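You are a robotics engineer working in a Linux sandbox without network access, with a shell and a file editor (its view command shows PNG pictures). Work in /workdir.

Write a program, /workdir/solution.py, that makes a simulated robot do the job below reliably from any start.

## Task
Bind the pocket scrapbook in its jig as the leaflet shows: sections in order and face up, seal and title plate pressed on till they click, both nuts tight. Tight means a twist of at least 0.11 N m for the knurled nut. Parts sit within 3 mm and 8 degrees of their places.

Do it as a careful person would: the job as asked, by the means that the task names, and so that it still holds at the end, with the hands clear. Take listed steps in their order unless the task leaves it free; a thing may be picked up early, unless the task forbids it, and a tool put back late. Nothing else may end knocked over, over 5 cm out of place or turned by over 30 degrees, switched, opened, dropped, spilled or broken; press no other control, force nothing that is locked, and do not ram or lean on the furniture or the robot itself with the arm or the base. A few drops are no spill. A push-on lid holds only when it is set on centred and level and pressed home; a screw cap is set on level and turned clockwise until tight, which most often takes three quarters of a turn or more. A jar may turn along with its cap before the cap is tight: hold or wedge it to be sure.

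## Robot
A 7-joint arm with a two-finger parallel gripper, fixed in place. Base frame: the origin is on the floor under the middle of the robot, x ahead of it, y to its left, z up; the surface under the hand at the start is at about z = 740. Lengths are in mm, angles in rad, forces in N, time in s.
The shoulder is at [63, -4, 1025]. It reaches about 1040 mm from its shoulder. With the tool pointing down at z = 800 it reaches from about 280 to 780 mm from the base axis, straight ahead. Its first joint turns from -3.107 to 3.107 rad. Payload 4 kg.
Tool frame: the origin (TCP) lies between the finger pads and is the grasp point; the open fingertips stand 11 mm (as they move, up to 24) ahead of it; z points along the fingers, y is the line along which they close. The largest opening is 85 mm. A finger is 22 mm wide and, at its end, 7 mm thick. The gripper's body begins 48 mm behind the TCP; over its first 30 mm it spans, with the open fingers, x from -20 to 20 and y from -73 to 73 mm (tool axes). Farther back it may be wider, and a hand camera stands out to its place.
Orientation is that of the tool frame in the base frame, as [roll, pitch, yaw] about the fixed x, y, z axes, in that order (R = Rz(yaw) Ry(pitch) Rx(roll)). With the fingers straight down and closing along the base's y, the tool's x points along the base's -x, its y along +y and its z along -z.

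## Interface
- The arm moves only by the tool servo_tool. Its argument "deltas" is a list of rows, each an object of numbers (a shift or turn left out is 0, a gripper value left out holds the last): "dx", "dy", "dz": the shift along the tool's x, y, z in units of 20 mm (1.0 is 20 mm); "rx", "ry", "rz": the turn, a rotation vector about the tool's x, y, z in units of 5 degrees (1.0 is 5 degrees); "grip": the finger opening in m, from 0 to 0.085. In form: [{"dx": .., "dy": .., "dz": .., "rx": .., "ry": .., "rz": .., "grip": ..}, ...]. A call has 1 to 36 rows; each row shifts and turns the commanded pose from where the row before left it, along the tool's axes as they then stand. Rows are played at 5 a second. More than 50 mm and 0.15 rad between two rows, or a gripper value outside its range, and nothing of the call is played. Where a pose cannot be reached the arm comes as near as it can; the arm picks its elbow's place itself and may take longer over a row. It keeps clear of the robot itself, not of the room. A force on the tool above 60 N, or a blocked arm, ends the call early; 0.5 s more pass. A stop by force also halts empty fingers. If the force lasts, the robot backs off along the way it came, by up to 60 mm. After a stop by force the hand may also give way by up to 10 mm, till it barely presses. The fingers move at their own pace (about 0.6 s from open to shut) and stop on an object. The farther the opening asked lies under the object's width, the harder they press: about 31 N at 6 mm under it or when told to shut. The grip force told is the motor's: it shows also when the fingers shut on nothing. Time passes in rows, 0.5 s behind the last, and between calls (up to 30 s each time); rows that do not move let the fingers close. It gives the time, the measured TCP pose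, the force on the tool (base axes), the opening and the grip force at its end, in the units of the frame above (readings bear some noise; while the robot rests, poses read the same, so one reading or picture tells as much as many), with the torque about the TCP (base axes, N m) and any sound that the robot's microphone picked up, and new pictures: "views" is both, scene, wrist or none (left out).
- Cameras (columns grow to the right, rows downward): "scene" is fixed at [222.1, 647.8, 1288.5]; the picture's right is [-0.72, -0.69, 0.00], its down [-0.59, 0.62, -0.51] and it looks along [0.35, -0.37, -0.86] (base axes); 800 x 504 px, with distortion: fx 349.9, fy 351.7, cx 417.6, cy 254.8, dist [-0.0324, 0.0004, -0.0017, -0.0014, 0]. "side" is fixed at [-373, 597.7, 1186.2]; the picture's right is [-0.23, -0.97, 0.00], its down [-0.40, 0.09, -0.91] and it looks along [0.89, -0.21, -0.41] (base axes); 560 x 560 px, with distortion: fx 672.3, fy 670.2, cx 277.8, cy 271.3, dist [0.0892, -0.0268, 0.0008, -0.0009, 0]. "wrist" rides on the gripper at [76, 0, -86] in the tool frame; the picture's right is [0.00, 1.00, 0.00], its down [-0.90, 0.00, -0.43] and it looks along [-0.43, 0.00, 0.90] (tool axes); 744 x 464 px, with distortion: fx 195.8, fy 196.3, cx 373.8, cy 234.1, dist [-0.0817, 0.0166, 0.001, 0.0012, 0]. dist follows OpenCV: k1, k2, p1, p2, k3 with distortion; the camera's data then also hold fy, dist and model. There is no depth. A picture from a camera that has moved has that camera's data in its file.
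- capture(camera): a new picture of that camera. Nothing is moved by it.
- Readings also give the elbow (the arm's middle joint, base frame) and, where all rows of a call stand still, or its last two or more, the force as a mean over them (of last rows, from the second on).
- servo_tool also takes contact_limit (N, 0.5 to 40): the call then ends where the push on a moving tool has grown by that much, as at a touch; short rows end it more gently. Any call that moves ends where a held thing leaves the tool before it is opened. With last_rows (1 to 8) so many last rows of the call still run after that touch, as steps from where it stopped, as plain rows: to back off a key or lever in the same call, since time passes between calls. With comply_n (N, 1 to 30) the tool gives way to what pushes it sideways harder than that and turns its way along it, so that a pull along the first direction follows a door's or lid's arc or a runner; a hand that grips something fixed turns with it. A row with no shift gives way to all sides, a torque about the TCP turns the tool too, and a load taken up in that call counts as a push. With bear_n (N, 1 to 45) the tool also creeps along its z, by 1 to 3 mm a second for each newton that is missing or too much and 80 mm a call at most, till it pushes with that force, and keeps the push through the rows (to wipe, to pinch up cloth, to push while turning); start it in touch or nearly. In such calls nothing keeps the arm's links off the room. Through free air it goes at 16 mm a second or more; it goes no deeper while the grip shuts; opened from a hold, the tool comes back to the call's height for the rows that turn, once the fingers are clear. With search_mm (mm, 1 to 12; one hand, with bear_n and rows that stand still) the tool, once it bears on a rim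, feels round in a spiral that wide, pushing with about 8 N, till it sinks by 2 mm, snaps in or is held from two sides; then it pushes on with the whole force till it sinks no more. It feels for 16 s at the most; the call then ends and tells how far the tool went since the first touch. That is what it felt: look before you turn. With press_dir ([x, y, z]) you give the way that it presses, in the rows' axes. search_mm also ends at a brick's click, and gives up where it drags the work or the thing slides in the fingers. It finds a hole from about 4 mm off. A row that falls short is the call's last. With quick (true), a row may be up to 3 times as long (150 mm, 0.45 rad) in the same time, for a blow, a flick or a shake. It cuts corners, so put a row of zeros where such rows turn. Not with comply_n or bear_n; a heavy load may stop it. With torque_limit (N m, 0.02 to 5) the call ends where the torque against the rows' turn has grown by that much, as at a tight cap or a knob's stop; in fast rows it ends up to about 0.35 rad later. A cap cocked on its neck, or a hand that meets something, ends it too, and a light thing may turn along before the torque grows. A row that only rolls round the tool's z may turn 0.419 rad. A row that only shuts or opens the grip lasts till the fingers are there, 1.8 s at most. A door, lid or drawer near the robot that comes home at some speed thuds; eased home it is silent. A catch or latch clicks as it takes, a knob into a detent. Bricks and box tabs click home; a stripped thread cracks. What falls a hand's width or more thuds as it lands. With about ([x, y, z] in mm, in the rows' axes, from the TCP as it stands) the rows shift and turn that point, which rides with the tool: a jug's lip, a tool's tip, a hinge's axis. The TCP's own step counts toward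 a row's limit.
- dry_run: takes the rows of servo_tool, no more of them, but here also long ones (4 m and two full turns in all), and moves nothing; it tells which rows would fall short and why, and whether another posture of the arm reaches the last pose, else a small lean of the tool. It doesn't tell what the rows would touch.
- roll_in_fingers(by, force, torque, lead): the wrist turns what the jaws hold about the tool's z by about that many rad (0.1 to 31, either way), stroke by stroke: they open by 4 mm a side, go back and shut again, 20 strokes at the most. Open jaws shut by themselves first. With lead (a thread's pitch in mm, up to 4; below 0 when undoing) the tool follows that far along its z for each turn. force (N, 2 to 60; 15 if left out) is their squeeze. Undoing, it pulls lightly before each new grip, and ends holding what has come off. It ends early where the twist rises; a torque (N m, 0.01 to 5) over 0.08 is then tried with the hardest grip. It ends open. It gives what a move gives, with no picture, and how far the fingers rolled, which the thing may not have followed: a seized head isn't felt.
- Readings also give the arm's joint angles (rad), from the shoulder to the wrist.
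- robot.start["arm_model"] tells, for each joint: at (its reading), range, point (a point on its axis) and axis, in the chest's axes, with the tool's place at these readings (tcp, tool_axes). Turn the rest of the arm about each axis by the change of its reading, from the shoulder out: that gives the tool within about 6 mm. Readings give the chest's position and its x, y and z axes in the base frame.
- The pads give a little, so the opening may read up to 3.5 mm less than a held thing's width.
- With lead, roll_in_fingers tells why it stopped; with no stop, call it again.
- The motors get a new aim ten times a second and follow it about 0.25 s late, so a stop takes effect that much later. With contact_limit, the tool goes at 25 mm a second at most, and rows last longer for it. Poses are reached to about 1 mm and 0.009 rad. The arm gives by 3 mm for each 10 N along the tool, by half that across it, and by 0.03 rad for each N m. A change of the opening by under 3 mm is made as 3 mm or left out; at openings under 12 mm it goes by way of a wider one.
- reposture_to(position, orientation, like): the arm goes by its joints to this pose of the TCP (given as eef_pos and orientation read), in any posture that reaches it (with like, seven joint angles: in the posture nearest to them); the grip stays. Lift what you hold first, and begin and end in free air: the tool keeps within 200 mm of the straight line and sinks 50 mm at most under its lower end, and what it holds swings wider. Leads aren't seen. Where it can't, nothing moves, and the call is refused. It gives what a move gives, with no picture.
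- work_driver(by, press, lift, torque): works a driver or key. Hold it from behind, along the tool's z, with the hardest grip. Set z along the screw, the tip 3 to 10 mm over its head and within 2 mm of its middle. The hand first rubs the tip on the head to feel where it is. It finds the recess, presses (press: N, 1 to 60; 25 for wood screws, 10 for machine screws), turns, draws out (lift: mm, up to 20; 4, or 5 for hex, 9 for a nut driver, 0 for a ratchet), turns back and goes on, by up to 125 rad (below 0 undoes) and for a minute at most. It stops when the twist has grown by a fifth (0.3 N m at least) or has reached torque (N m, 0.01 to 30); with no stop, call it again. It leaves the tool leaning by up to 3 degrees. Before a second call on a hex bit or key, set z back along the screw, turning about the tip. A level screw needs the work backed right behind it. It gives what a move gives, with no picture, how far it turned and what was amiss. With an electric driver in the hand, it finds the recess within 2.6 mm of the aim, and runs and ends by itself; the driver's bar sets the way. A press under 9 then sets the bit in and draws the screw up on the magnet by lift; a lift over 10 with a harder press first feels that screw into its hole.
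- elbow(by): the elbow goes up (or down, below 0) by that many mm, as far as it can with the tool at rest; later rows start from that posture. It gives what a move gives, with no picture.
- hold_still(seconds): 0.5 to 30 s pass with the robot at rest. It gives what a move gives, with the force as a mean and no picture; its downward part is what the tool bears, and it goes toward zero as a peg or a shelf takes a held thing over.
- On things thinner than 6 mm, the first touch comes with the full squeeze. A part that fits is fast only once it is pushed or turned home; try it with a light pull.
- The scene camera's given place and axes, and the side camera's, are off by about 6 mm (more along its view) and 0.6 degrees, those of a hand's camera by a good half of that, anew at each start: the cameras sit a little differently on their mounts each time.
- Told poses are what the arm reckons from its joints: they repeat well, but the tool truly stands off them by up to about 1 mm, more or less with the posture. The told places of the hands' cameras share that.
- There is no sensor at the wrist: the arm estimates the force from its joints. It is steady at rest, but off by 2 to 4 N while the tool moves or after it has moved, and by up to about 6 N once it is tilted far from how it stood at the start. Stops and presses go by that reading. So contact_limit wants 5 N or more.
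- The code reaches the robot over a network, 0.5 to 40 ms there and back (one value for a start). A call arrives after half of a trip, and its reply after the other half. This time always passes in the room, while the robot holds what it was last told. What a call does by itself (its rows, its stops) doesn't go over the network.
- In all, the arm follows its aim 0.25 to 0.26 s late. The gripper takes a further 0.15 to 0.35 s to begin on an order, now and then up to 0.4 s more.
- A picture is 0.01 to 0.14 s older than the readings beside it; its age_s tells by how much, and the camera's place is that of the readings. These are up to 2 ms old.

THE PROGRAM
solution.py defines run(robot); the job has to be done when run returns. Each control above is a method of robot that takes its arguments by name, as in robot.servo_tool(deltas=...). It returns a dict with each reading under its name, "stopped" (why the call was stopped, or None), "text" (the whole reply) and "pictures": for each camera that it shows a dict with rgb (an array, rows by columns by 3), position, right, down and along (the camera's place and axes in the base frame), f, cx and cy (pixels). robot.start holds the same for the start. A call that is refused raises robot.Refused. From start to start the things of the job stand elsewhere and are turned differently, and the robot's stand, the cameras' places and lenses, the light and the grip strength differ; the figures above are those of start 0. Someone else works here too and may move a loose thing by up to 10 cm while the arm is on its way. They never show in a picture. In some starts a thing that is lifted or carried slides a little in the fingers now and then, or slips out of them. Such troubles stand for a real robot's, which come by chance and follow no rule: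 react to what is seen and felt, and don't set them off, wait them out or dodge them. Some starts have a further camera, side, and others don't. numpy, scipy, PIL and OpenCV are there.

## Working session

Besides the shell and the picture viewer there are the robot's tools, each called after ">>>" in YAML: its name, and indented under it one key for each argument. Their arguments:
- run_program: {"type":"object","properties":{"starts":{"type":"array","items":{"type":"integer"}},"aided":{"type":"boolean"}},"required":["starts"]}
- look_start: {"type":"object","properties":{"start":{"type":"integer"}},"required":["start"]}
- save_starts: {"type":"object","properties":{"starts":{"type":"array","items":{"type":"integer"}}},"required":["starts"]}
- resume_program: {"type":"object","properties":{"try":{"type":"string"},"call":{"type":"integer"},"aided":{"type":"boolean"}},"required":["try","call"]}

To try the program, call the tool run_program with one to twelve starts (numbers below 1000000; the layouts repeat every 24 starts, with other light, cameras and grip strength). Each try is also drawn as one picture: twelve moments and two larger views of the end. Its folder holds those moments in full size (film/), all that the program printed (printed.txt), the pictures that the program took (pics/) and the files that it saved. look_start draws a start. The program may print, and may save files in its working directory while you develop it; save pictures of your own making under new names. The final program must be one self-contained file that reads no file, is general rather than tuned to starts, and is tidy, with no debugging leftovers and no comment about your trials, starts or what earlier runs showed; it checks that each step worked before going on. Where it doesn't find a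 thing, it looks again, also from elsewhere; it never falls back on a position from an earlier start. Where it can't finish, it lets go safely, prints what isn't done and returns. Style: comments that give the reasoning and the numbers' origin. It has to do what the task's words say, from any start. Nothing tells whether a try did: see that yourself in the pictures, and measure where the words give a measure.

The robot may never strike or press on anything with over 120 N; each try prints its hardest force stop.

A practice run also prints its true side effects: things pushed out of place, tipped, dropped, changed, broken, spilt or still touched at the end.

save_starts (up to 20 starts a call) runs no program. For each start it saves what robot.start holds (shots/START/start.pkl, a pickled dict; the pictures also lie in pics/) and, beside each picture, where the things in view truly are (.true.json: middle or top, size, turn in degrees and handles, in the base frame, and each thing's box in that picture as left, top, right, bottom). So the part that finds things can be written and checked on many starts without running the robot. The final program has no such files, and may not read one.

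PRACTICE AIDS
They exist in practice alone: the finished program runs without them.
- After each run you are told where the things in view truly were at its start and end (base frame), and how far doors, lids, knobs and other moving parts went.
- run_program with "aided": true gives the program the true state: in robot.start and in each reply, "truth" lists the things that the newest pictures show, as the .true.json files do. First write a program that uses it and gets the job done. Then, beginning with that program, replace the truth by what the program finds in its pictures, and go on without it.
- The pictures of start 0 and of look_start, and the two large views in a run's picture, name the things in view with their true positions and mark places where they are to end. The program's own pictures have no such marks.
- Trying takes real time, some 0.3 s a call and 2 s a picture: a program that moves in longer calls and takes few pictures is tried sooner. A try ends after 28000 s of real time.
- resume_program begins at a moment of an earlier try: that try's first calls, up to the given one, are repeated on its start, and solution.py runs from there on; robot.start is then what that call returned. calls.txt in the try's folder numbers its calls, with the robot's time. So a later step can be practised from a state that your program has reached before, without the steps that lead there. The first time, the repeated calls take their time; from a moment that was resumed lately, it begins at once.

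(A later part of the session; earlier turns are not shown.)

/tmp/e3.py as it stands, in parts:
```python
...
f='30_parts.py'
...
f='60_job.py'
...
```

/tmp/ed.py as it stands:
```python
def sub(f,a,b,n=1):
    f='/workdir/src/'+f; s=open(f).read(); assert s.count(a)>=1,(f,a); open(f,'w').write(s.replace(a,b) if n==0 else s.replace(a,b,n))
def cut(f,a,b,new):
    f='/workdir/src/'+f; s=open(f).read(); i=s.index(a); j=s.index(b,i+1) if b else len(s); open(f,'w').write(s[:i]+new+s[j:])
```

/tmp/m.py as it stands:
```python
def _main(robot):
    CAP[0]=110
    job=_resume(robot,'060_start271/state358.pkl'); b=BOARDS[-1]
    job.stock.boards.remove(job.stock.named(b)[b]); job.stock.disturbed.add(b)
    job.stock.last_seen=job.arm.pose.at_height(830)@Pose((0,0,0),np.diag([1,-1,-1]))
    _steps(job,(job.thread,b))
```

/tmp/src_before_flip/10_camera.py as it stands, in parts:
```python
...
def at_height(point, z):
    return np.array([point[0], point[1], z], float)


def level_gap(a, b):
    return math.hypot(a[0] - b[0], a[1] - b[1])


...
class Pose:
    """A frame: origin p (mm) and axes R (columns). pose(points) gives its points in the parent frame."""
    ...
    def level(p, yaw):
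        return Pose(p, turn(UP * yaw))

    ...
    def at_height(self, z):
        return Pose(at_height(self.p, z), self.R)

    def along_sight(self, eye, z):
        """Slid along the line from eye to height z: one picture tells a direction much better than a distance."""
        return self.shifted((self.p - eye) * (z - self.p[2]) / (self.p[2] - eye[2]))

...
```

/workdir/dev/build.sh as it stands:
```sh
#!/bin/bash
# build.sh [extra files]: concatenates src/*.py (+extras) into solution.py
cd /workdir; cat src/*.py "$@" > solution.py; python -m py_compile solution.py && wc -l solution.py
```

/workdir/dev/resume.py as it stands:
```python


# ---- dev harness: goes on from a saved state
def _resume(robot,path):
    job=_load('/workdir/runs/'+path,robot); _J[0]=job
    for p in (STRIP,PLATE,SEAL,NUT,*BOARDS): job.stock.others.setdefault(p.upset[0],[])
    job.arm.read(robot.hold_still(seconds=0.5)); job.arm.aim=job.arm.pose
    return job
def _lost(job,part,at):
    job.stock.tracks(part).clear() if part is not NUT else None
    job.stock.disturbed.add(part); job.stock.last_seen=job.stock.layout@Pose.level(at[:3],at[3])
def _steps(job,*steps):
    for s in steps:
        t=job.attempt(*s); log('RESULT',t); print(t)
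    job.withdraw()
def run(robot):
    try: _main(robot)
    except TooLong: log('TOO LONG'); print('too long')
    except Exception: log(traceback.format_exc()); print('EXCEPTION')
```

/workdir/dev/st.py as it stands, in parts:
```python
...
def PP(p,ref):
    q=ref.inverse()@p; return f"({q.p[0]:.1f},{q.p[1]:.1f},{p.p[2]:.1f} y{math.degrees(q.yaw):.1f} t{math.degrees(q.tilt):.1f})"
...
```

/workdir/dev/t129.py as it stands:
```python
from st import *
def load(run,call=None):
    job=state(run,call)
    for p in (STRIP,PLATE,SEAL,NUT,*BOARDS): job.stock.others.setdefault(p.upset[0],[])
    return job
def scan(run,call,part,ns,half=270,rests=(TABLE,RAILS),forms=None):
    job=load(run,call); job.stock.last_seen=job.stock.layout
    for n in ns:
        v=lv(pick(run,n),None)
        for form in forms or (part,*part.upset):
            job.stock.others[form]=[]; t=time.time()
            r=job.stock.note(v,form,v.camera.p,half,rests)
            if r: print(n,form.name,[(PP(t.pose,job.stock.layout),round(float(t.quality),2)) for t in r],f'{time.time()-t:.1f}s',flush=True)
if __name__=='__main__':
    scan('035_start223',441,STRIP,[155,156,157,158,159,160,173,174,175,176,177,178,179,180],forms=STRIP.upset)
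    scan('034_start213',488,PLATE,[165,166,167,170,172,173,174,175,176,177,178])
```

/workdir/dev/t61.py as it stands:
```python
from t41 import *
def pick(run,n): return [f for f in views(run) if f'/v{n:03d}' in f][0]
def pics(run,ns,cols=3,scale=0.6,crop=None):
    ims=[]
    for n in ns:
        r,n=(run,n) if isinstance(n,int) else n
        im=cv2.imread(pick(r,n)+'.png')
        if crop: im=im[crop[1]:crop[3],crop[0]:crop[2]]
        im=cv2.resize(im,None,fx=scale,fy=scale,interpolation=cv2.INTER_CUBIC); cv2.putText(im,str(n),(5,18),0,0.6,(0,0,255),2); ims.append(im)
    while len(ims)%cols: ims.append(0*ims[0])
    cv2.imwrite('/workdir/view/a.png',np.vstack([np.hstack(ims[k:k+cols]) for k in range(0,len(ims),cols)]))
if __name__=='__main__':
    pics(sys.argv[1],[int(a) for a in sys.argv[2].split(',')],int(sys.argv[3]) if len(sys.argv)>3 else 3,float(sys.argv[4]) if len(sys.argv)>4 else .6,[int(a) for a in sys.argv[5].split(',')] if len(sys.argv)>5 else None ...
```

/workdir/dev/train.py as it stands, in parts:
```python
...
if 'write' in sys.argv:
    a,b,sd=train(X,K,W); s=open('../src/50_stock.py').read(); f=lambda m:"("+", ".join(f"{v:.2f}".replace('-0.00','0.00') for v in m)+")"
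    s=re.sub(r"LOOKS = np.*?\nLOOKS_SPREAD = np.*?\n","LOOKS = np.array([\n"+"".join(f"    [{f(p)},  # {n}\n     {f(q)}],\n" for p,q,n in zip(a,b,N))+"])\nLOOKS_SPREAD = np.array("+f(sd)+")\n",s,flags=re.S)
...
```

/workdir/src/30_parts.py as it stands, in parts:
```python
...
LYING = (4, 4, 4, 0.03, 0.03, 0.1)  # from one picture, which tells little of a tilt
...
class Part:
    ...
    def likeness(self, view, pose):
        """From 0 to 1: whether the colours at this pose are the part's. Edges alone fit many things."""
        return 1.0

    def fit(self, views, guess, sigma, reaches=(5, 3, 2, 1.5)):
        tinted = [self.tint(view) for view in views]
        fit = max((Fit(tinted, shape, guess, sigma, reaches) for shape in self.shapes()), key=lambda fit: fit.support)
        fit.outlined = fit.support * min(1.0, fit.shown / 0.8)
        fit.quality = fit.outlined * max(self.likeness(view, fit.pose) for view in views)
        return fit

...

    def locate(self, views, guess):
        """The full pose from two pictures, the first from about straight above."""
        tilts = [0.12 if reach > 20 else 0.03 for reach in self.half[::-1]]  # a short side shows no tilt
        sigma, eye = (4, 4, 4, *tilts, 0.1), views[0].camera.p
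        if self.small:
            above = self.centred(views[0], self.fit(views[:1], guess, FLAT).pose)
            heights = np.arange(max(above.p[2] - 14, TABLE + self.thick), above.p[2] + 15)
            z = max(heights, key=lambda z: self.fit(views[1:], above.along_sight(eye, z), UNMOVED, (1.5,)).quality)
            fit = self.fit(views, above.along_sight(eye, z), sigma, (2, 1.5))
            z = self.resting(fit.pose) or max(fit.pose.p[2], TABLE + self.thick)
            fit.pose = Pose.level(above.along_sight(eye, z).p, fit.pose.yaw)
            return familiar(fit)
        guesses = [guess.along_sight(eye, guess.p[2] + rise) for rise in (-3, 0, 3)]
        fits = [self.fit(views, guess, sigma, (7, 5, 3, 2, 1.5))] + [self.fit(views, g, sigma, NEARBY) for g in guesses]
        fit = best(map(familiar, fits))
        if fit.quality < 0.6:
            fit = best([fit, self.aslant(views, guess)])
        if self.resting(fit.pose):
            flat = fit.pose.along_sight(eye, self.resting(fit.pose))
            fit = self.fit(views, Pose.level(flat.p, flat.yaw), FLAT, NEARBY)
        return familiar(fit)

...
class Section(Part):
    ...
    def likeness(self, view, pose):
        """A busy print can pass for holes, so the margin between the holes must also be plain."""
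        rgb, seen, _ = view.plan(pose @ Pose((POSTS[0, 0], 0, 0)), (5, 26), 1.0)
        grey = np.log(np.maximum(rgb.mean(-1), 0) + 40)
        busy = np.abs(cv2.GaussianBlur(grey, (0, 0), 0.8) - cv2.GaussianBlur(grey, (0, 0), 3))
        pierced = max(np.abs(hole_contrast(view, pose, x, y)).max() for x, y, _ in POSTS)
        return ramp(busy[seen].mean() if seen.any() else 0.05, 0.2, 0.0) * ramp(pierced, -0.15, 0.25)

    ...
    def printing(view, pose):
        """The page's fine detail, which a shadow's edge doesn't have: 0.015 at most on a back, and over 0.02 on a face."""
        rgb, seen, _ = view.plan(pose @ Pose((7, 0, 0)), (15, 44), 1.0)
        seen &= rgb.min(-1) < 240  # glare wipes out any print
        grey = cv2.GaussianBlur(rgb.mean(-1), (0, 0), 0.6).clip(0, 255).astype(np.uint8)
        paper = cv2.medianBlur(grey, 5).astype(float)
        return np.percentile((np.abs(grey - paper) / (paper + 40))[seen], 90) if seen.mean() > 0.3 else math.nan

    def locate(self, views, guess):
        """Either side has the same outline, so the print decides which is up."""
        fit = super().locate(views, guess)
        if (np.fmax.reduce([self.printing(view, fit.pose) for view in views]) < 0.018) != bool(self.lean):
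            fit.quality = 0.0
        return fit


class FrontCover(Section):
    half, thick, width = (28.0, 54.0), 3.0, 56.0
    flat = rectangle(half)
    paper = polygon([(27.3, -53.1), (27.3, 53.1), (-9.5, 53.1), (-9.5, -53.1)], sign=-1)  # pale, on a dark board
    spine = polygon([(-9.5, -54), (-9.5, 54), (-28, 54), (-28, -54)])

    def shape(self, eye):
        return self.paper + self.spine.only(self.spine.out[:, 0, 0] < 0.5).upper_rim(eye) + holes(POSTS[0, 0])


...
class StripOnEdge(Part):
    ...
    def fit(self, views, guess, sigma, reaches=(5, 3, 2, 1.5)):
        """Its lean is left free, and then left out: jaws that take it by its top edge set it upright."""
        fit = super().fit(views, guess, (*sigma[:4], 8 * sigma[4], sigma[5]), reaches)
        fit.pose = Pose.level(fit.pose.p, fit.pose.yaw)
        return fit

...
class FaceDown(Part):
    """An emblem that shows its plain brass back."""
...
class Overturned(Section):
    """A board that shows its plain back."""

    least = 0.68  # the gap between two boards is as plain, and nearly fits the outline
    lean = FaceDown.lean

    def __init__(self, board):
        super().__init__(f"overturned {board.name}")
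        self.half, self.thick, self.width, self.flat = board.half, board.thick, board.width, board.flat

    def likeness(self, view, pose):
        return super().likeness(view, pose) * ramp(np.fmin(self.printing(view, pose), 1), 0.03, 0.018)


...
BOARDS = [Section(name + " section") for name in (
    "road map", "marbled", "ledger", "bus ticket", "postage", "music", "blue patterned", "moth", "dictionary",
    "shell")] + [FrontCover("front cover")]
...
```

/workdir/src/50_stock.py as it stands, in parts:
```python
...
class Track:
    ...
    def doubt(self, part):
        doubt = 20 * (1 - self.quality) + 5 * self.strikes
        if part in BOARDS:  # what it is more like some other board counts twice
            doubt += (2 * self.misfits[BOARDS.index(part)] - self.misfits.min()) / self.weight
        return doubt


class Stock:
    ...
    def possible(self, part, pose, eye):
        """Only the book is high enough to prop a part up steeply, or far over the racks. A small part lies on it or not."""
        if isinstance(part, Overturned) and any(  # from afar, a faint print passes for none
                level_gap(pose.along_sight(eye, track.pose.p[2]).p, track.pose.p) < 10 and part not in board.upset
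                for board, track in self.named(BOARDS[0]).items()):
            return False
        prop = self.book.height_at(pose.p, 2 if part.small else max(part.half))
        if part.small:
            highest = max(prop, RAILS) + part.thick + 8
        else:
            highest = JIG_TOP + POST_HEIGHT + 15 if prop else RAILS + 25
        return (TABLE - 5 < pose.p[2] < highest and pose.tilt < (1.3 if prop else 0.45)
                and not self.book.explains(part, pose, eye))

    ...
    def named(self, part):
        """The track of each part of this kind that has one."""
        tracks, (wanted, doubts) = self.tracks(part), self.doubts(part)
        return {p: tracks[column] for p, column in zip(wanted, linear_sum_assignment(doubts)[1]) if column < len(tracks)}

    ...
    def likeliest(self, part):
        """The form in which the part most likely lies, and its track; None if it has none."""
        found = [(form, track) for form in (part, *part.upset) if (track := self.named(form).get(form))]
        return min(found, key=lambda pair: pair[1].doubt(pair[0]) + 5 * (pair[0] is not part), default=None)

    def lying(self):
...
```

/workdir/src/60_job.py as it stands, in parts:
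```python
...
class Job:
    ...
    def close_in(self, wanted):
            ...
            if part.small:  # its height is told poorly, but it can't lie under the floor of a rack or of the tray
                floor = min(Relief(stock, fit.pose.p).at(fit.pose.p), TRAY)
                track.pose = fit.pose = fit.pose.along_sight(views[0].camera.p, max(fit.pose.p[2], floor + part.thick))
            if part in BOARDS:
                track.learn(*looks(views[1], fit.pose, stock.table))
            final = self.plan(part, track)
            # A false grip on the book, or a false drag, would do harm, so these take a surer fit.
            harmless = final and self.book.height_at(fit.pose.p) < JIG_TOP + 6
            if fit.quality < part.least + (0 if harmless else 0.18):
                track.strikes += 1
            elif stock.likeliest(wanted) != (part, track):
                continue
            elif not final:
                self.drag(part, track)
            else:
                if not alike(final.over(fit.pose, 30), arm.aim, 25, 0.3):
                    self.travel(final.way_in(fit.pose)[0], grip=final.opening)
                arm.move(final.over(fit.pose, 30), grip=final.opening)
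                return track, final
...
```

```bash
cd /workdir/dev; ls ../runs/068_start271/ | grep png | head -8; python t61.py 068_start271 2,3,4,5 2 1; cat > t163.py <<'E'
from t129 import *
job=load('060_start271',358); f=BOARDS[-1].upset[0]
p=(job.stock.layout@Pose.level((80.7,-19.5,0),math.radians(-179.8))).at_height(744)
for n in (2,3,4,5,6,9):
    v=lv(pick('068_start271',n),None); r=f.fit([v],p,LYING)
    print(n,PP(r.pose,job.stock.layout),round(r.support,2),round(r.shown,2),round(Section.likeness(f,v,r.pose),2),round(f.printing(v,r.pose),3),round(r.quality,2))
E
bash build.sh; python t163.py
```

```text
film.png
v000_view_book.png
v001_view_book.png
v002_find.png
v003_glimpse.png
v004_glimpse.png
v005_glimpse.png
v006_find.png
2601 solution.py
2 (80.7,-19.5,745.2 y-179.8 t0.6) 0.88 1.0 0.96 0.017 0.84
3 (80.8,-19.9,744.4 y-179.6 t1.4) 0.71 1.0 0.89 0.019 0.61
4 (80.8,-20.0,744.4 y-179.4 t2.1) 0.65 1.0 0.89 0.019 0.54
5 (80.1,-20.5,745.2 y-179.6 t3.6) 0.58 1.0 0.89 0.019 0.48
6 (83.1,-19.2,742.5 y-179.7 t2.6) 0.84 1.0 0.85 0.008 0.71
9 (80.2,-18.4,745.3 y179.9 t0.9) 0.89 0.99 0.97 0.01 0.86
```

View /workdir/view/a.png

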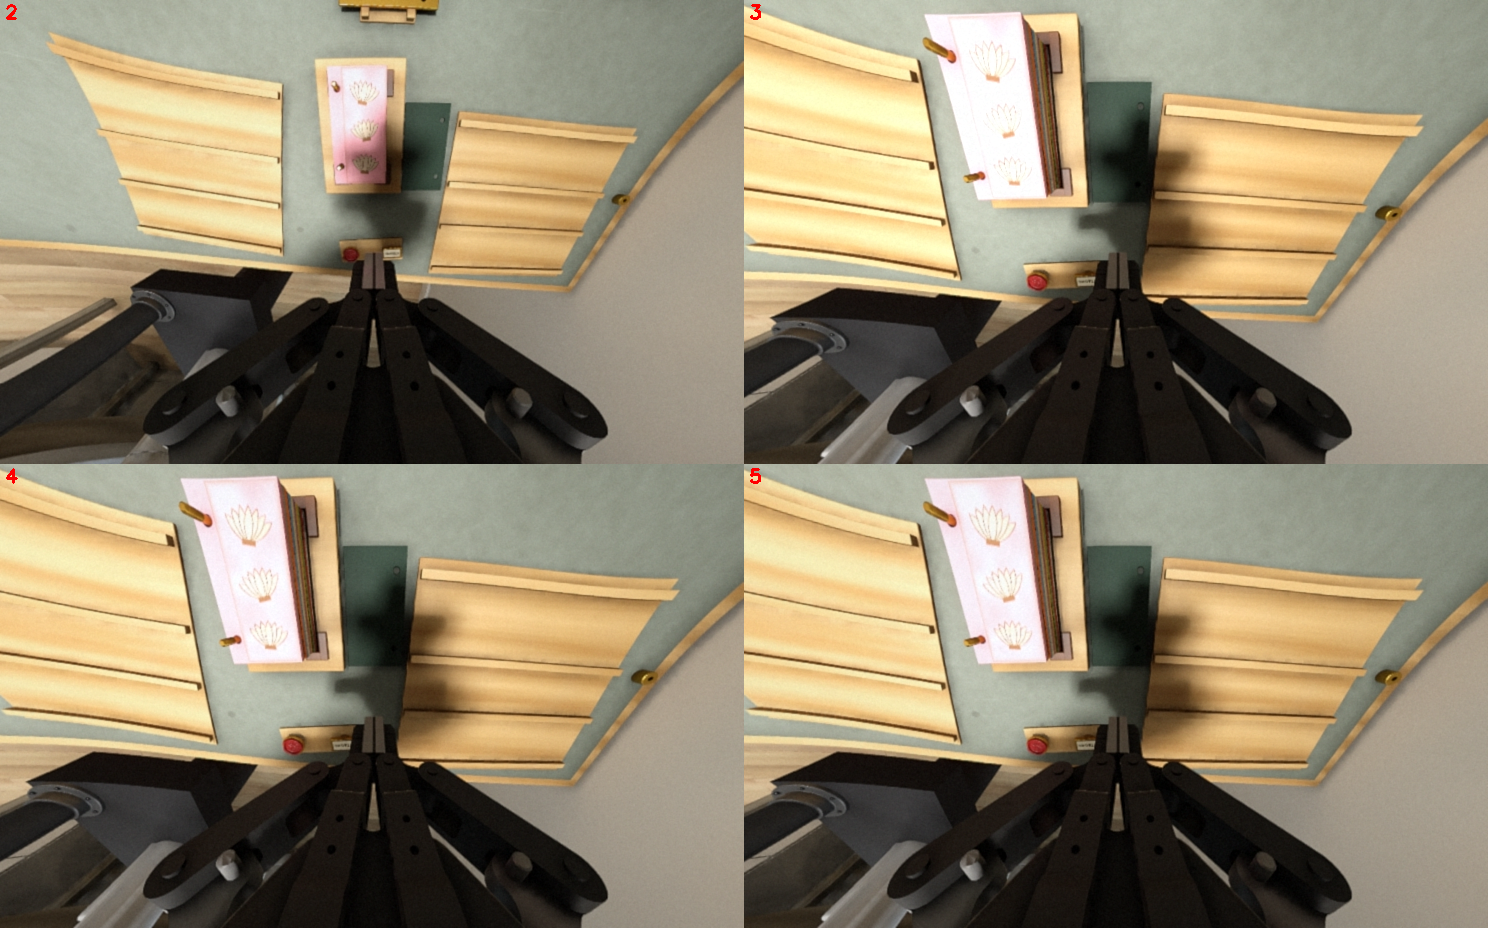

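```bash
cd /workdir && python - <<'E'
import sys; sys.path.insert(0,'/tmp')
from ed import *
sub('30_parts.py','''        grey = cv2.GaussianBlur(rgb.mean(-1), (0, 0), 0.6).clip(0, 255).astype(np.uint8)
        paper = cv2.medianBlur(grey, 5).astype(float)
        return np.percentile((np.abs(grey - paper) / (paper + 40))[seen], 90) if seen.mean() > 0.3 else math.nan
''','''        grey = cv2.GaussianBlur(rgb.mean(-1), (0, 0), 0.6)
        paper = cv2.medianBlur(grey, 5)
        detail = np.abs(grey - paper) / np.maximum(paper + 40, 110)  # in deep shade the grain would pass for print
        return np.percentile(detail[seen], 90) if seen.mean() > 0.3 else math.nan
''')
sub('30_parts.py','''    least = 0.68  # the gap between two boards is as plain, and nearly fits the outline
''','')
cut('50_stock.py','''        if isinstance(part, Overturned) and any(''','''        prop = self.book.height_at''','''        if isinstance(part, Overturned):  # from afar, a faint print passes for none, and so does the gap beside it
            for board, track in self.named(BOARDS[0]).items():
                gap = level_gap(pose.along_sight(eye, track.pose.p[2]).p, track.pose.p)
                if part not in board.upset and gap < (10 if pose.p[2] > track.pose.p[2] + 2 else 50):
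                    return False
''')
E
bash dev/build.sh; cd dev; cat > t162.py <<'E'
from st import *
import collections
R=collections.defaultdict(list)
runs=[os.path.basename(d) for d in sorted(glob.glob('/workdir/runs/0[3-5][0-9]_*')+glob.glob('/workdir/runs/06[07]_*'))]
for run in runs:
    try: L=[json.loads(l) for l in open(f'/workdir/runs/{run}/data.jsonl')]
    except Exception: continue
    M=[d for d in L if d['kind']=='measure' and ('section' in d['part'] or 'front' in d['part'])]
    for a,b in zip(M[::2],M[1::2]):
        if a['q']<.5: continue
        pr=[Section.printing(lv(pick(run,int(d['view'][1:4])),None),Pose(d['p'],d['R'])) for d in (a,b)]
        R['BACK' if run=='055_start250' and 'bus' in a['part'] or run[:3]=='067' else a['part']].append((round(float(np.fmax.reduce(pr)),4),round(a['q'],2),run,a['view'][:4]))
for n,rows in R.items():
    print(n,len(rows),'nan',sum(r[0]!=r[0] for r in rows),sorted(r for r in rows if r[0]==r[0])[:3] if n!='BACK' else [r[0] for r in rows])
E
python t162.py; python t163.py
```

```text
2602 solution.py
road map section 123 nan 0 [(0.0348, 0.8, '055_start248', 'v045'), (0.0348, 0.82, '034_start214', 'v042'), (0.0349, 0.7, '035_start224', 'v049')]
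marbled section 120 nan 1 [(0.0785, 0.66, '035_start224', 'v057'), (0.0873, 0.62, '060_start269', 'v066'), (0.0887, 0.63, '031_start122', 'v049')]
ledger section 94 nan 0 [(0.0208, 0.77, '034_start214', 'v060'), (0.021, 0.76, '032_start158', 'v068'), (0.0212, 0.78, '035_start224', 'v065')]
bus ticket section 149 nan 0 [(0.0284, 0.9, '031_start120', 'v189'), (0.0321, 0.89, '031_start120', 'v200'), (0.0339, 0.89, '031_start120', 'v196')]
postage section 213 nan 0 [(0.0192, 0.87, '031_start127', 'v085'), (0.0467, 0.86, '035_start227', 'v080'), (0.0474, 0.88, '035_start227', 'v083')]
music section 144 nan 3 [(0.0343, 0.83, '031_start120', 'v422'), (0.0354, 0.74, '053_start231', 'v092'), (0.0361, 0.78, '034_start214', 'v087')]
blue patterned section 206 nan 0 [(0.0244, 0.9, '031_start125', 'v706'), (0.0274, 0.89, '031_start125', 'v715'), (0.0422, 0.79, '031_start122', 'v169')]
moth section 102 nan 0 [(0.0269, 0.76, '035_start224', 'v108'), (0.0278, 0.74, '032_start158', 'v108'), (0.028, 0.79, '034_start214', 'v103')]
dictionary section 128 nan 0 [(0.024, 0.72, '035_start224', 'v118'), (0.0257, 0.8, '034_start214', 'v113'), (0.0265, 0.78, '055_start243', 'v141')]
shell section 107 nan 0 [(0.0277, 0.8, '034_start214', 'v121'), (0.0282, 0.75, '060_start269', 'v141'), (0.0288, 0.75, '035_start224', 'v126')]
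front cover 126 nan 0 [(0.0662, 0.7, '053_start231', 'v132'), (0.0675, 0.65, '035_start224', 'v134'), (0.0683, 0.67, '034_start214', 'v129')]
BACK 21 nan 0 [0.0112, 0.0086, 0.0065, 0.0087, 0.0148, 0.0134, 0.0138, 0.0055, 0.0102, 0.0123, 0.0089, 0.0099, 0.0537, 0.0068, 0.0067, 0.0162, 0.0164, 0.0157, 0.0155, 0.0068, 0.0507]
2 (80.7,-19.5,745.2 y-179.8 t0.6) 0.88 1.0 0.96 0.012 0.84
3 (80.8,-19.9,744.4 y-179.6 t1.4) 0.71 1.0 0.89 0.013 0.63
4 (80.8,-20.0,744.4 y-179.4 t2.1) 0.65 1.0 0.89 0.012 0.58
5 (80.1,-20.5,745.2 y-179.6 t3.6) 0.58 1.0 0.89 0.012 0.52
6 (83.1,-19.2,742.5 y-179.7 t2.6) 0.84 1.0 0.85 0.011 0.71
9 (80.2,-18.4,745.3 y179.9 t0.9) 0.89 0.99 0.97 0.01 0.86
```

```bash
cd /workdir && python - <<'E'
import sys; sys.path.insert(0,'/tmp')
from ed import *
cut('30_parts.py','''    def locate(self, views, guess):
        """Either side has''','''class FrontCover(''','''    def wrong_side(self, views, pose):
        return (np.fmax.reduce([self.printing(view, pose) for view in views]) < 0.017) != bool(self.lean)


''')
sub('30_parts.py','''    def fit(self, views, guess, sigma, reaches=(5, 3, 2, 1.5)):
        tinted''','''    def wrong_side(self, views, pose):
        """Whether close pictures show the other side, where both have the same outline."""
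        return False

    def fit(self, views, guess, sigma, reaches=(5, 3, 2, 1.5)):
        tinted''')
sub('30_parts.py',"0.03, 0.018)","0.03, 0.017)")
sub('60_job.py','''            if fit.quality < part.least + (0 if harmless else 0.18):
                track.strikes += 1
''','''            if stock.last_seen and part.wrong_side(views, fit.pose):
                track.strikes += 2
            elif fit.quality < part.least + (0 if harmless else 0.18):
                track.strikes += 1
''')
E
sed -i 's/CAP\[0\]=110/CAP[0]=34/' /tmp/m.py; bash dev/build.sh dev/log.py dev/resume.py /tmp/m.py
```

```text
2773 solution.py
```

>>> resume_program:
  try: "059_start271"
  call: 377

```text
start 271: the program ran to its end; ended at 725 s after 101 calls; force stops 0; side effects: none; picture: runs/069_start271/film.png
truly, at the start (base frame, mm): binding jig middle [361.0, 525.0, 751.0], turned 6.0 degrees; back cover middle [-43.0, 523.0, 774.0], turned 102.0 degrees; road map section middle [604.0, 518.0, 753.0], turned 1.0 degrees; marbled section middle [37.0, 395.0, 753.0], turned -3.0 degrees; ledger section middle [612.0, 379.0, 753.0], turned 5.0 degrees; bus ticket section middle [223.0, 522.0, 753.0], turned -5.0 degrees; postage section middle [691.0, 523.0, 753.0], turned 1.0 degrees; music section middle [125.0, 389.0, 753.0], turned -3.0 degrees; blue patterned section middle [516.0, 513.0, 753.0], turned 5.0 degrees; moth section middle [47.0, 535.0, 753.0], turned -5.0 degrees; dictionary section middle [699.0, 384.0, 753.0], turned 1.0 degrees; shell section middle [135.0, 528.0, 753.0], turned -3.0 degrees; front cover middle [524.0, 374.0, 753.0], turned 3.0 degrees; brass spine strip middle [377.0, 655.0, 752.0], turned 94.0 degrees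; bee seal medallion middle [358.0, 350.0, 754.0], turned 9.0 degrees; title plate middle [421.0, 361.0, 753.0], turned 9.0 degrees
truly, at the end (base frame, mm): binding jig middle [361.0, 525.0, 751.0], turned 6.0 degrees; back cover middle [361.0, 525.0, 789.0], turned 6.0 degrees; road map section middle [360.0, 525.0, 763.0], turned 6.0 degrees; marbled section middle [361.0, 525.0, 767.0], turned 6.0 degrees; ledger section middle [361.0, 525.0, 772.0], turned 7.0 degrees; bus ticket section middle [360.0, 525.0, 776.0], turned 6.0 degrees; postage section middle [360.0, 525.0, 781.0], turned 6.0 degrees; music section middle [361.0, 525.0, 785.0], turned 6.0 degrees; blue patterned section middle [361.0, 525.0, 789.0], turned 6.0 degrees; moth section middle [361.0, 525.0, 794.0], turned 6.0 degrees; dictionary section middle [360.0, 525.0, 798.0], turned 6.0 degrees; shell section middle [361.0, 525.0, 803.0], turned 6.0 degrees; front cover middle [361.0, 525.0, 807.0], turned 7.0 degrees; brass spine strip middle [377.0, 655.0, 752.0], turned 94.0 degrees; bee seal medallion middle [358.0, 350.0, 754.0], turned 9.0 degrees; title plate middle [421.0, 361.0, 753.0], turned 9.0 degrees
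None
```

```bash
cd /workdir; R=$(ls runs | tail -1); echo $R; cut -c1-220 runs/$R/log.txt | head -90
```

```text
069_start271
[491 c359 v0] == thread front cover cpu 0
[494 c363 v2]   bookfit 2 [-0.64  0.45] -0.0 sup 0.73 shown 0.86
[495 c365 v3]   note front cover []
[495 c365 v3]   note overturned front cover [('(80.6,-19.5,744.8 y-179.6 t1.7)', 0.82)]
[527 c367 v4]   note overturned front cover [('(81.0,-19.3,743.9 y-179.8 t9.8)', 0.82)]
[532 c369 v5]   note overturned front cover []
[537 c371 v6]   note overturned front cover [('(80.9,-19.4,744.5 y-180.0 t0.9)', 0.82)]
[542 c373 v7]   note overturned front cover [('(80.9,-20.2,744.5 y-180.0 t3.1)', 0.82)]
[546 c375 v8]   locate q 0.72 (80.9,-19.6,743.5 y179.8 t0.0) from (80.9,-20.2,744.5 y-180.0 t3.1)
[546 c375 v8]  DRAG overturned front cover (80.9,-19.6,743.5 y179.8 t0.0)
[555 c377 v8]   feel drag True above goal 12.6 side [0.09 0.33] F [0.2, -0.1, 0.1]
[560 c378 v8]   wiped [-7.59 74.61  0.  ] (82.3,55.0,768.1 y47.4 t0.2) [-1.7, -3.0, 9.2]
[565 c382 v9]   note front cover []
[565 c382 v9]   note overturned front cover [('(90.7,36.4,744.7 y176.8 t1.5)', 0.73)]
[583 c384 v10]   note overturned front cover [('(28.5,111.1,758.9 y-89.8 t27.1)', 0.72), ('(90.4,37.0,744.7 y176.6 t0.5)', 0.73)]
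[586 c386 v11]   locate q 0.7 (90.3,37.4,745.4 y176.5 t0.0) from (90.4,37.0,744.7 y176.6 t0.5)
[588 c387 v11]  grasp front cover (90.3,37.4,745.4 y176.5 t0.0) side -90 lean [-0.  3.] roll 35 cover 4.8 open 61 at [  0. -46.] doubt 17.4
[592 c389 v11]   feel reach_down True above goal 7.3 side [ 0.39 -1.2 ] F [-1.3, 0.4, 1.5]
[592 c390 v11]   reach_down True (90.3,37.4,745.4 y176.5 t0.0) over goal -0.4
[594 c391 v11]   grip 46 55.9 [-0.2, 1.1, -0.2]
[594 c392 v12]   hold [ 0.15 -1.18  0.03] [ 0.4   0.27 -0.24] sup 0.48 0.62 op 55.9
[595 c393 v12]  SET RIGHT
[595 c393 v12]   roomy (152.8,-26.8,754.6 y12.5 t0.0) tool (162.1,-69.1,770.5 y-77.3 t3.4) -117.0
[603 c394 v12]   elbow 0.48
[608 c397 v12]   feel put_down True above goal 5.6 side [-0.08 -0.04] F [-0.9, -0.1, 1.6]
[616 c402 v12]   feel reach_down True above goal 10.9 side [ 1.16 -3.29] F [0.6, 2.2, -2.3]
[618 c404 v12]   grip 46 55.9 [-2.0, 1.9, -1.1]
[618 c405 v13]   hold [-0.28  1.35 -2.27] [ 0.2  -0.16  0.19] sup 0.9 0.9 op 55.9
[620 c406 v13]   roomy (152.8,-26.8,802.7 y132.5 t66.6) tool (140.8,-37.4,803.5 y41.6 t73.6) -0.0
[638 c410 v13]   feel put_down False above goal 2.0 side [0.35 0.35] F [-0.4, 1.8, 3.2]
[640 c411 v13]   elbow 1.27
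[657 c419 v13]   straighten swivel -0.02
[662 c423 v14]   note overturned front cover [('(30.3,113.9,772.3 y-85.6 t38.0)', 0.72)]
[668 c426 v15]   note overturned front cover []
[673 c429 v16]   note overturned front cover []
[684 c434 v17]   note front cover [('(145.3,-23.5,751.9 y145.8 t1.8)', 0.8)]
[684 c434 v17]   note overturned front cover []
[696 c436 v18]   note front cover [('(145.5,-24.0,752.1 y145.9 t1.9)', 0.8), ('(176.5,-44.9,753.8 y-34.3 t4.6)', 0.56)]
[700 c438 v19]   locate q 0.73 (145.2,-23.7,753.7 y145.9 t0.0) from (145.5,-24.0,752.1 y145.9 t1.9)
[701 c439 v19]  grasp front cover (145.2,-23.7,753.7 y145.9 t0.0) side -90 lean [0. 0.] roll 13 cover 7.5 open 70 at [0. 0.] doubt 10.5
[705 c441 v19]   feel reach_down True above goal 5.6 side [1.04 0.24] F [-0.9, -0.6, 0.8]
[707 c443 v19]   grip 46 55.9 [-0.4, 0.0, 0.1]
[707 c444 v20]   hold [0.   0.39 1.84] [ 0.19  0.38 -0.14] sup 0.83 0.83 op 55.9
[708 c446 v21]   bookfit 1 [-1.08  0.11] -0.3 sup 0.62 shown 0.47
[716 c448 v22]   hold [0.   0.39 1.84] [ 0.19  0.38 -0.14] sup 0.69 0.72 op 55.9
[716 c448 v22]   bookfit 1 [ 0.97 -0.63] -0.6 sup 0.74 shown 0.14
[720 c451 v22]   feel slide_on False above goal -0.5 side [0.13 0.19] F [2.4, 0.7, -1.3]
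[720 c452 v23]   hold [0.   0.39 1.84] [ 0.19  0.38 -0.14] sup 0.71 0.77 op 55.9
[720 c452 v23]   bookfit 1 [ 0.71 -0.62] -0.4 sup 0.86 shown 0.16
[721 c453 v23]   feel slide_on False above goal -0.2 side [0.23 0.09] F [1.9, 0.5, -0.2]
[724 c458 v25]   on_book [ 0.19 -0.81  0.19] [-0.72  1.26  0.66] sup 0.67 q 0.63
[724 c458 v25] RESULT None
```

```bash
cd /workdir && python - <<'E'
import sys; sys.path.insert(0,'/tmp')
from ed import *
sub('50_stock.py','''        return min(found, key=lambda pair: pair[1].doubt(pair[0]) + 5 * (pair[0] is not part), default=None)
''','''        rarity = 10 if part in BOARDS else 5  # a board seldom turns over as it falls
        return min(found, key=lambda pair: pair[1].doubt(pair[0]) + rarity * (pair[0] is not part), default=None)
''')
sub('30_parts.py','''    lean = FaceDown.lean

    def __init__(self, board):''','''    lean, perches = FaceDown.lean, False

    def __init__(self, board):''')
E
bash dev/build.sh; cp solution.py /tmp/final_070.py
```

```text
2605 solution.py
```

```bash
cd /workdir && bash dev/build.sh dev/log.py
```

```text
2749 solution.py
```

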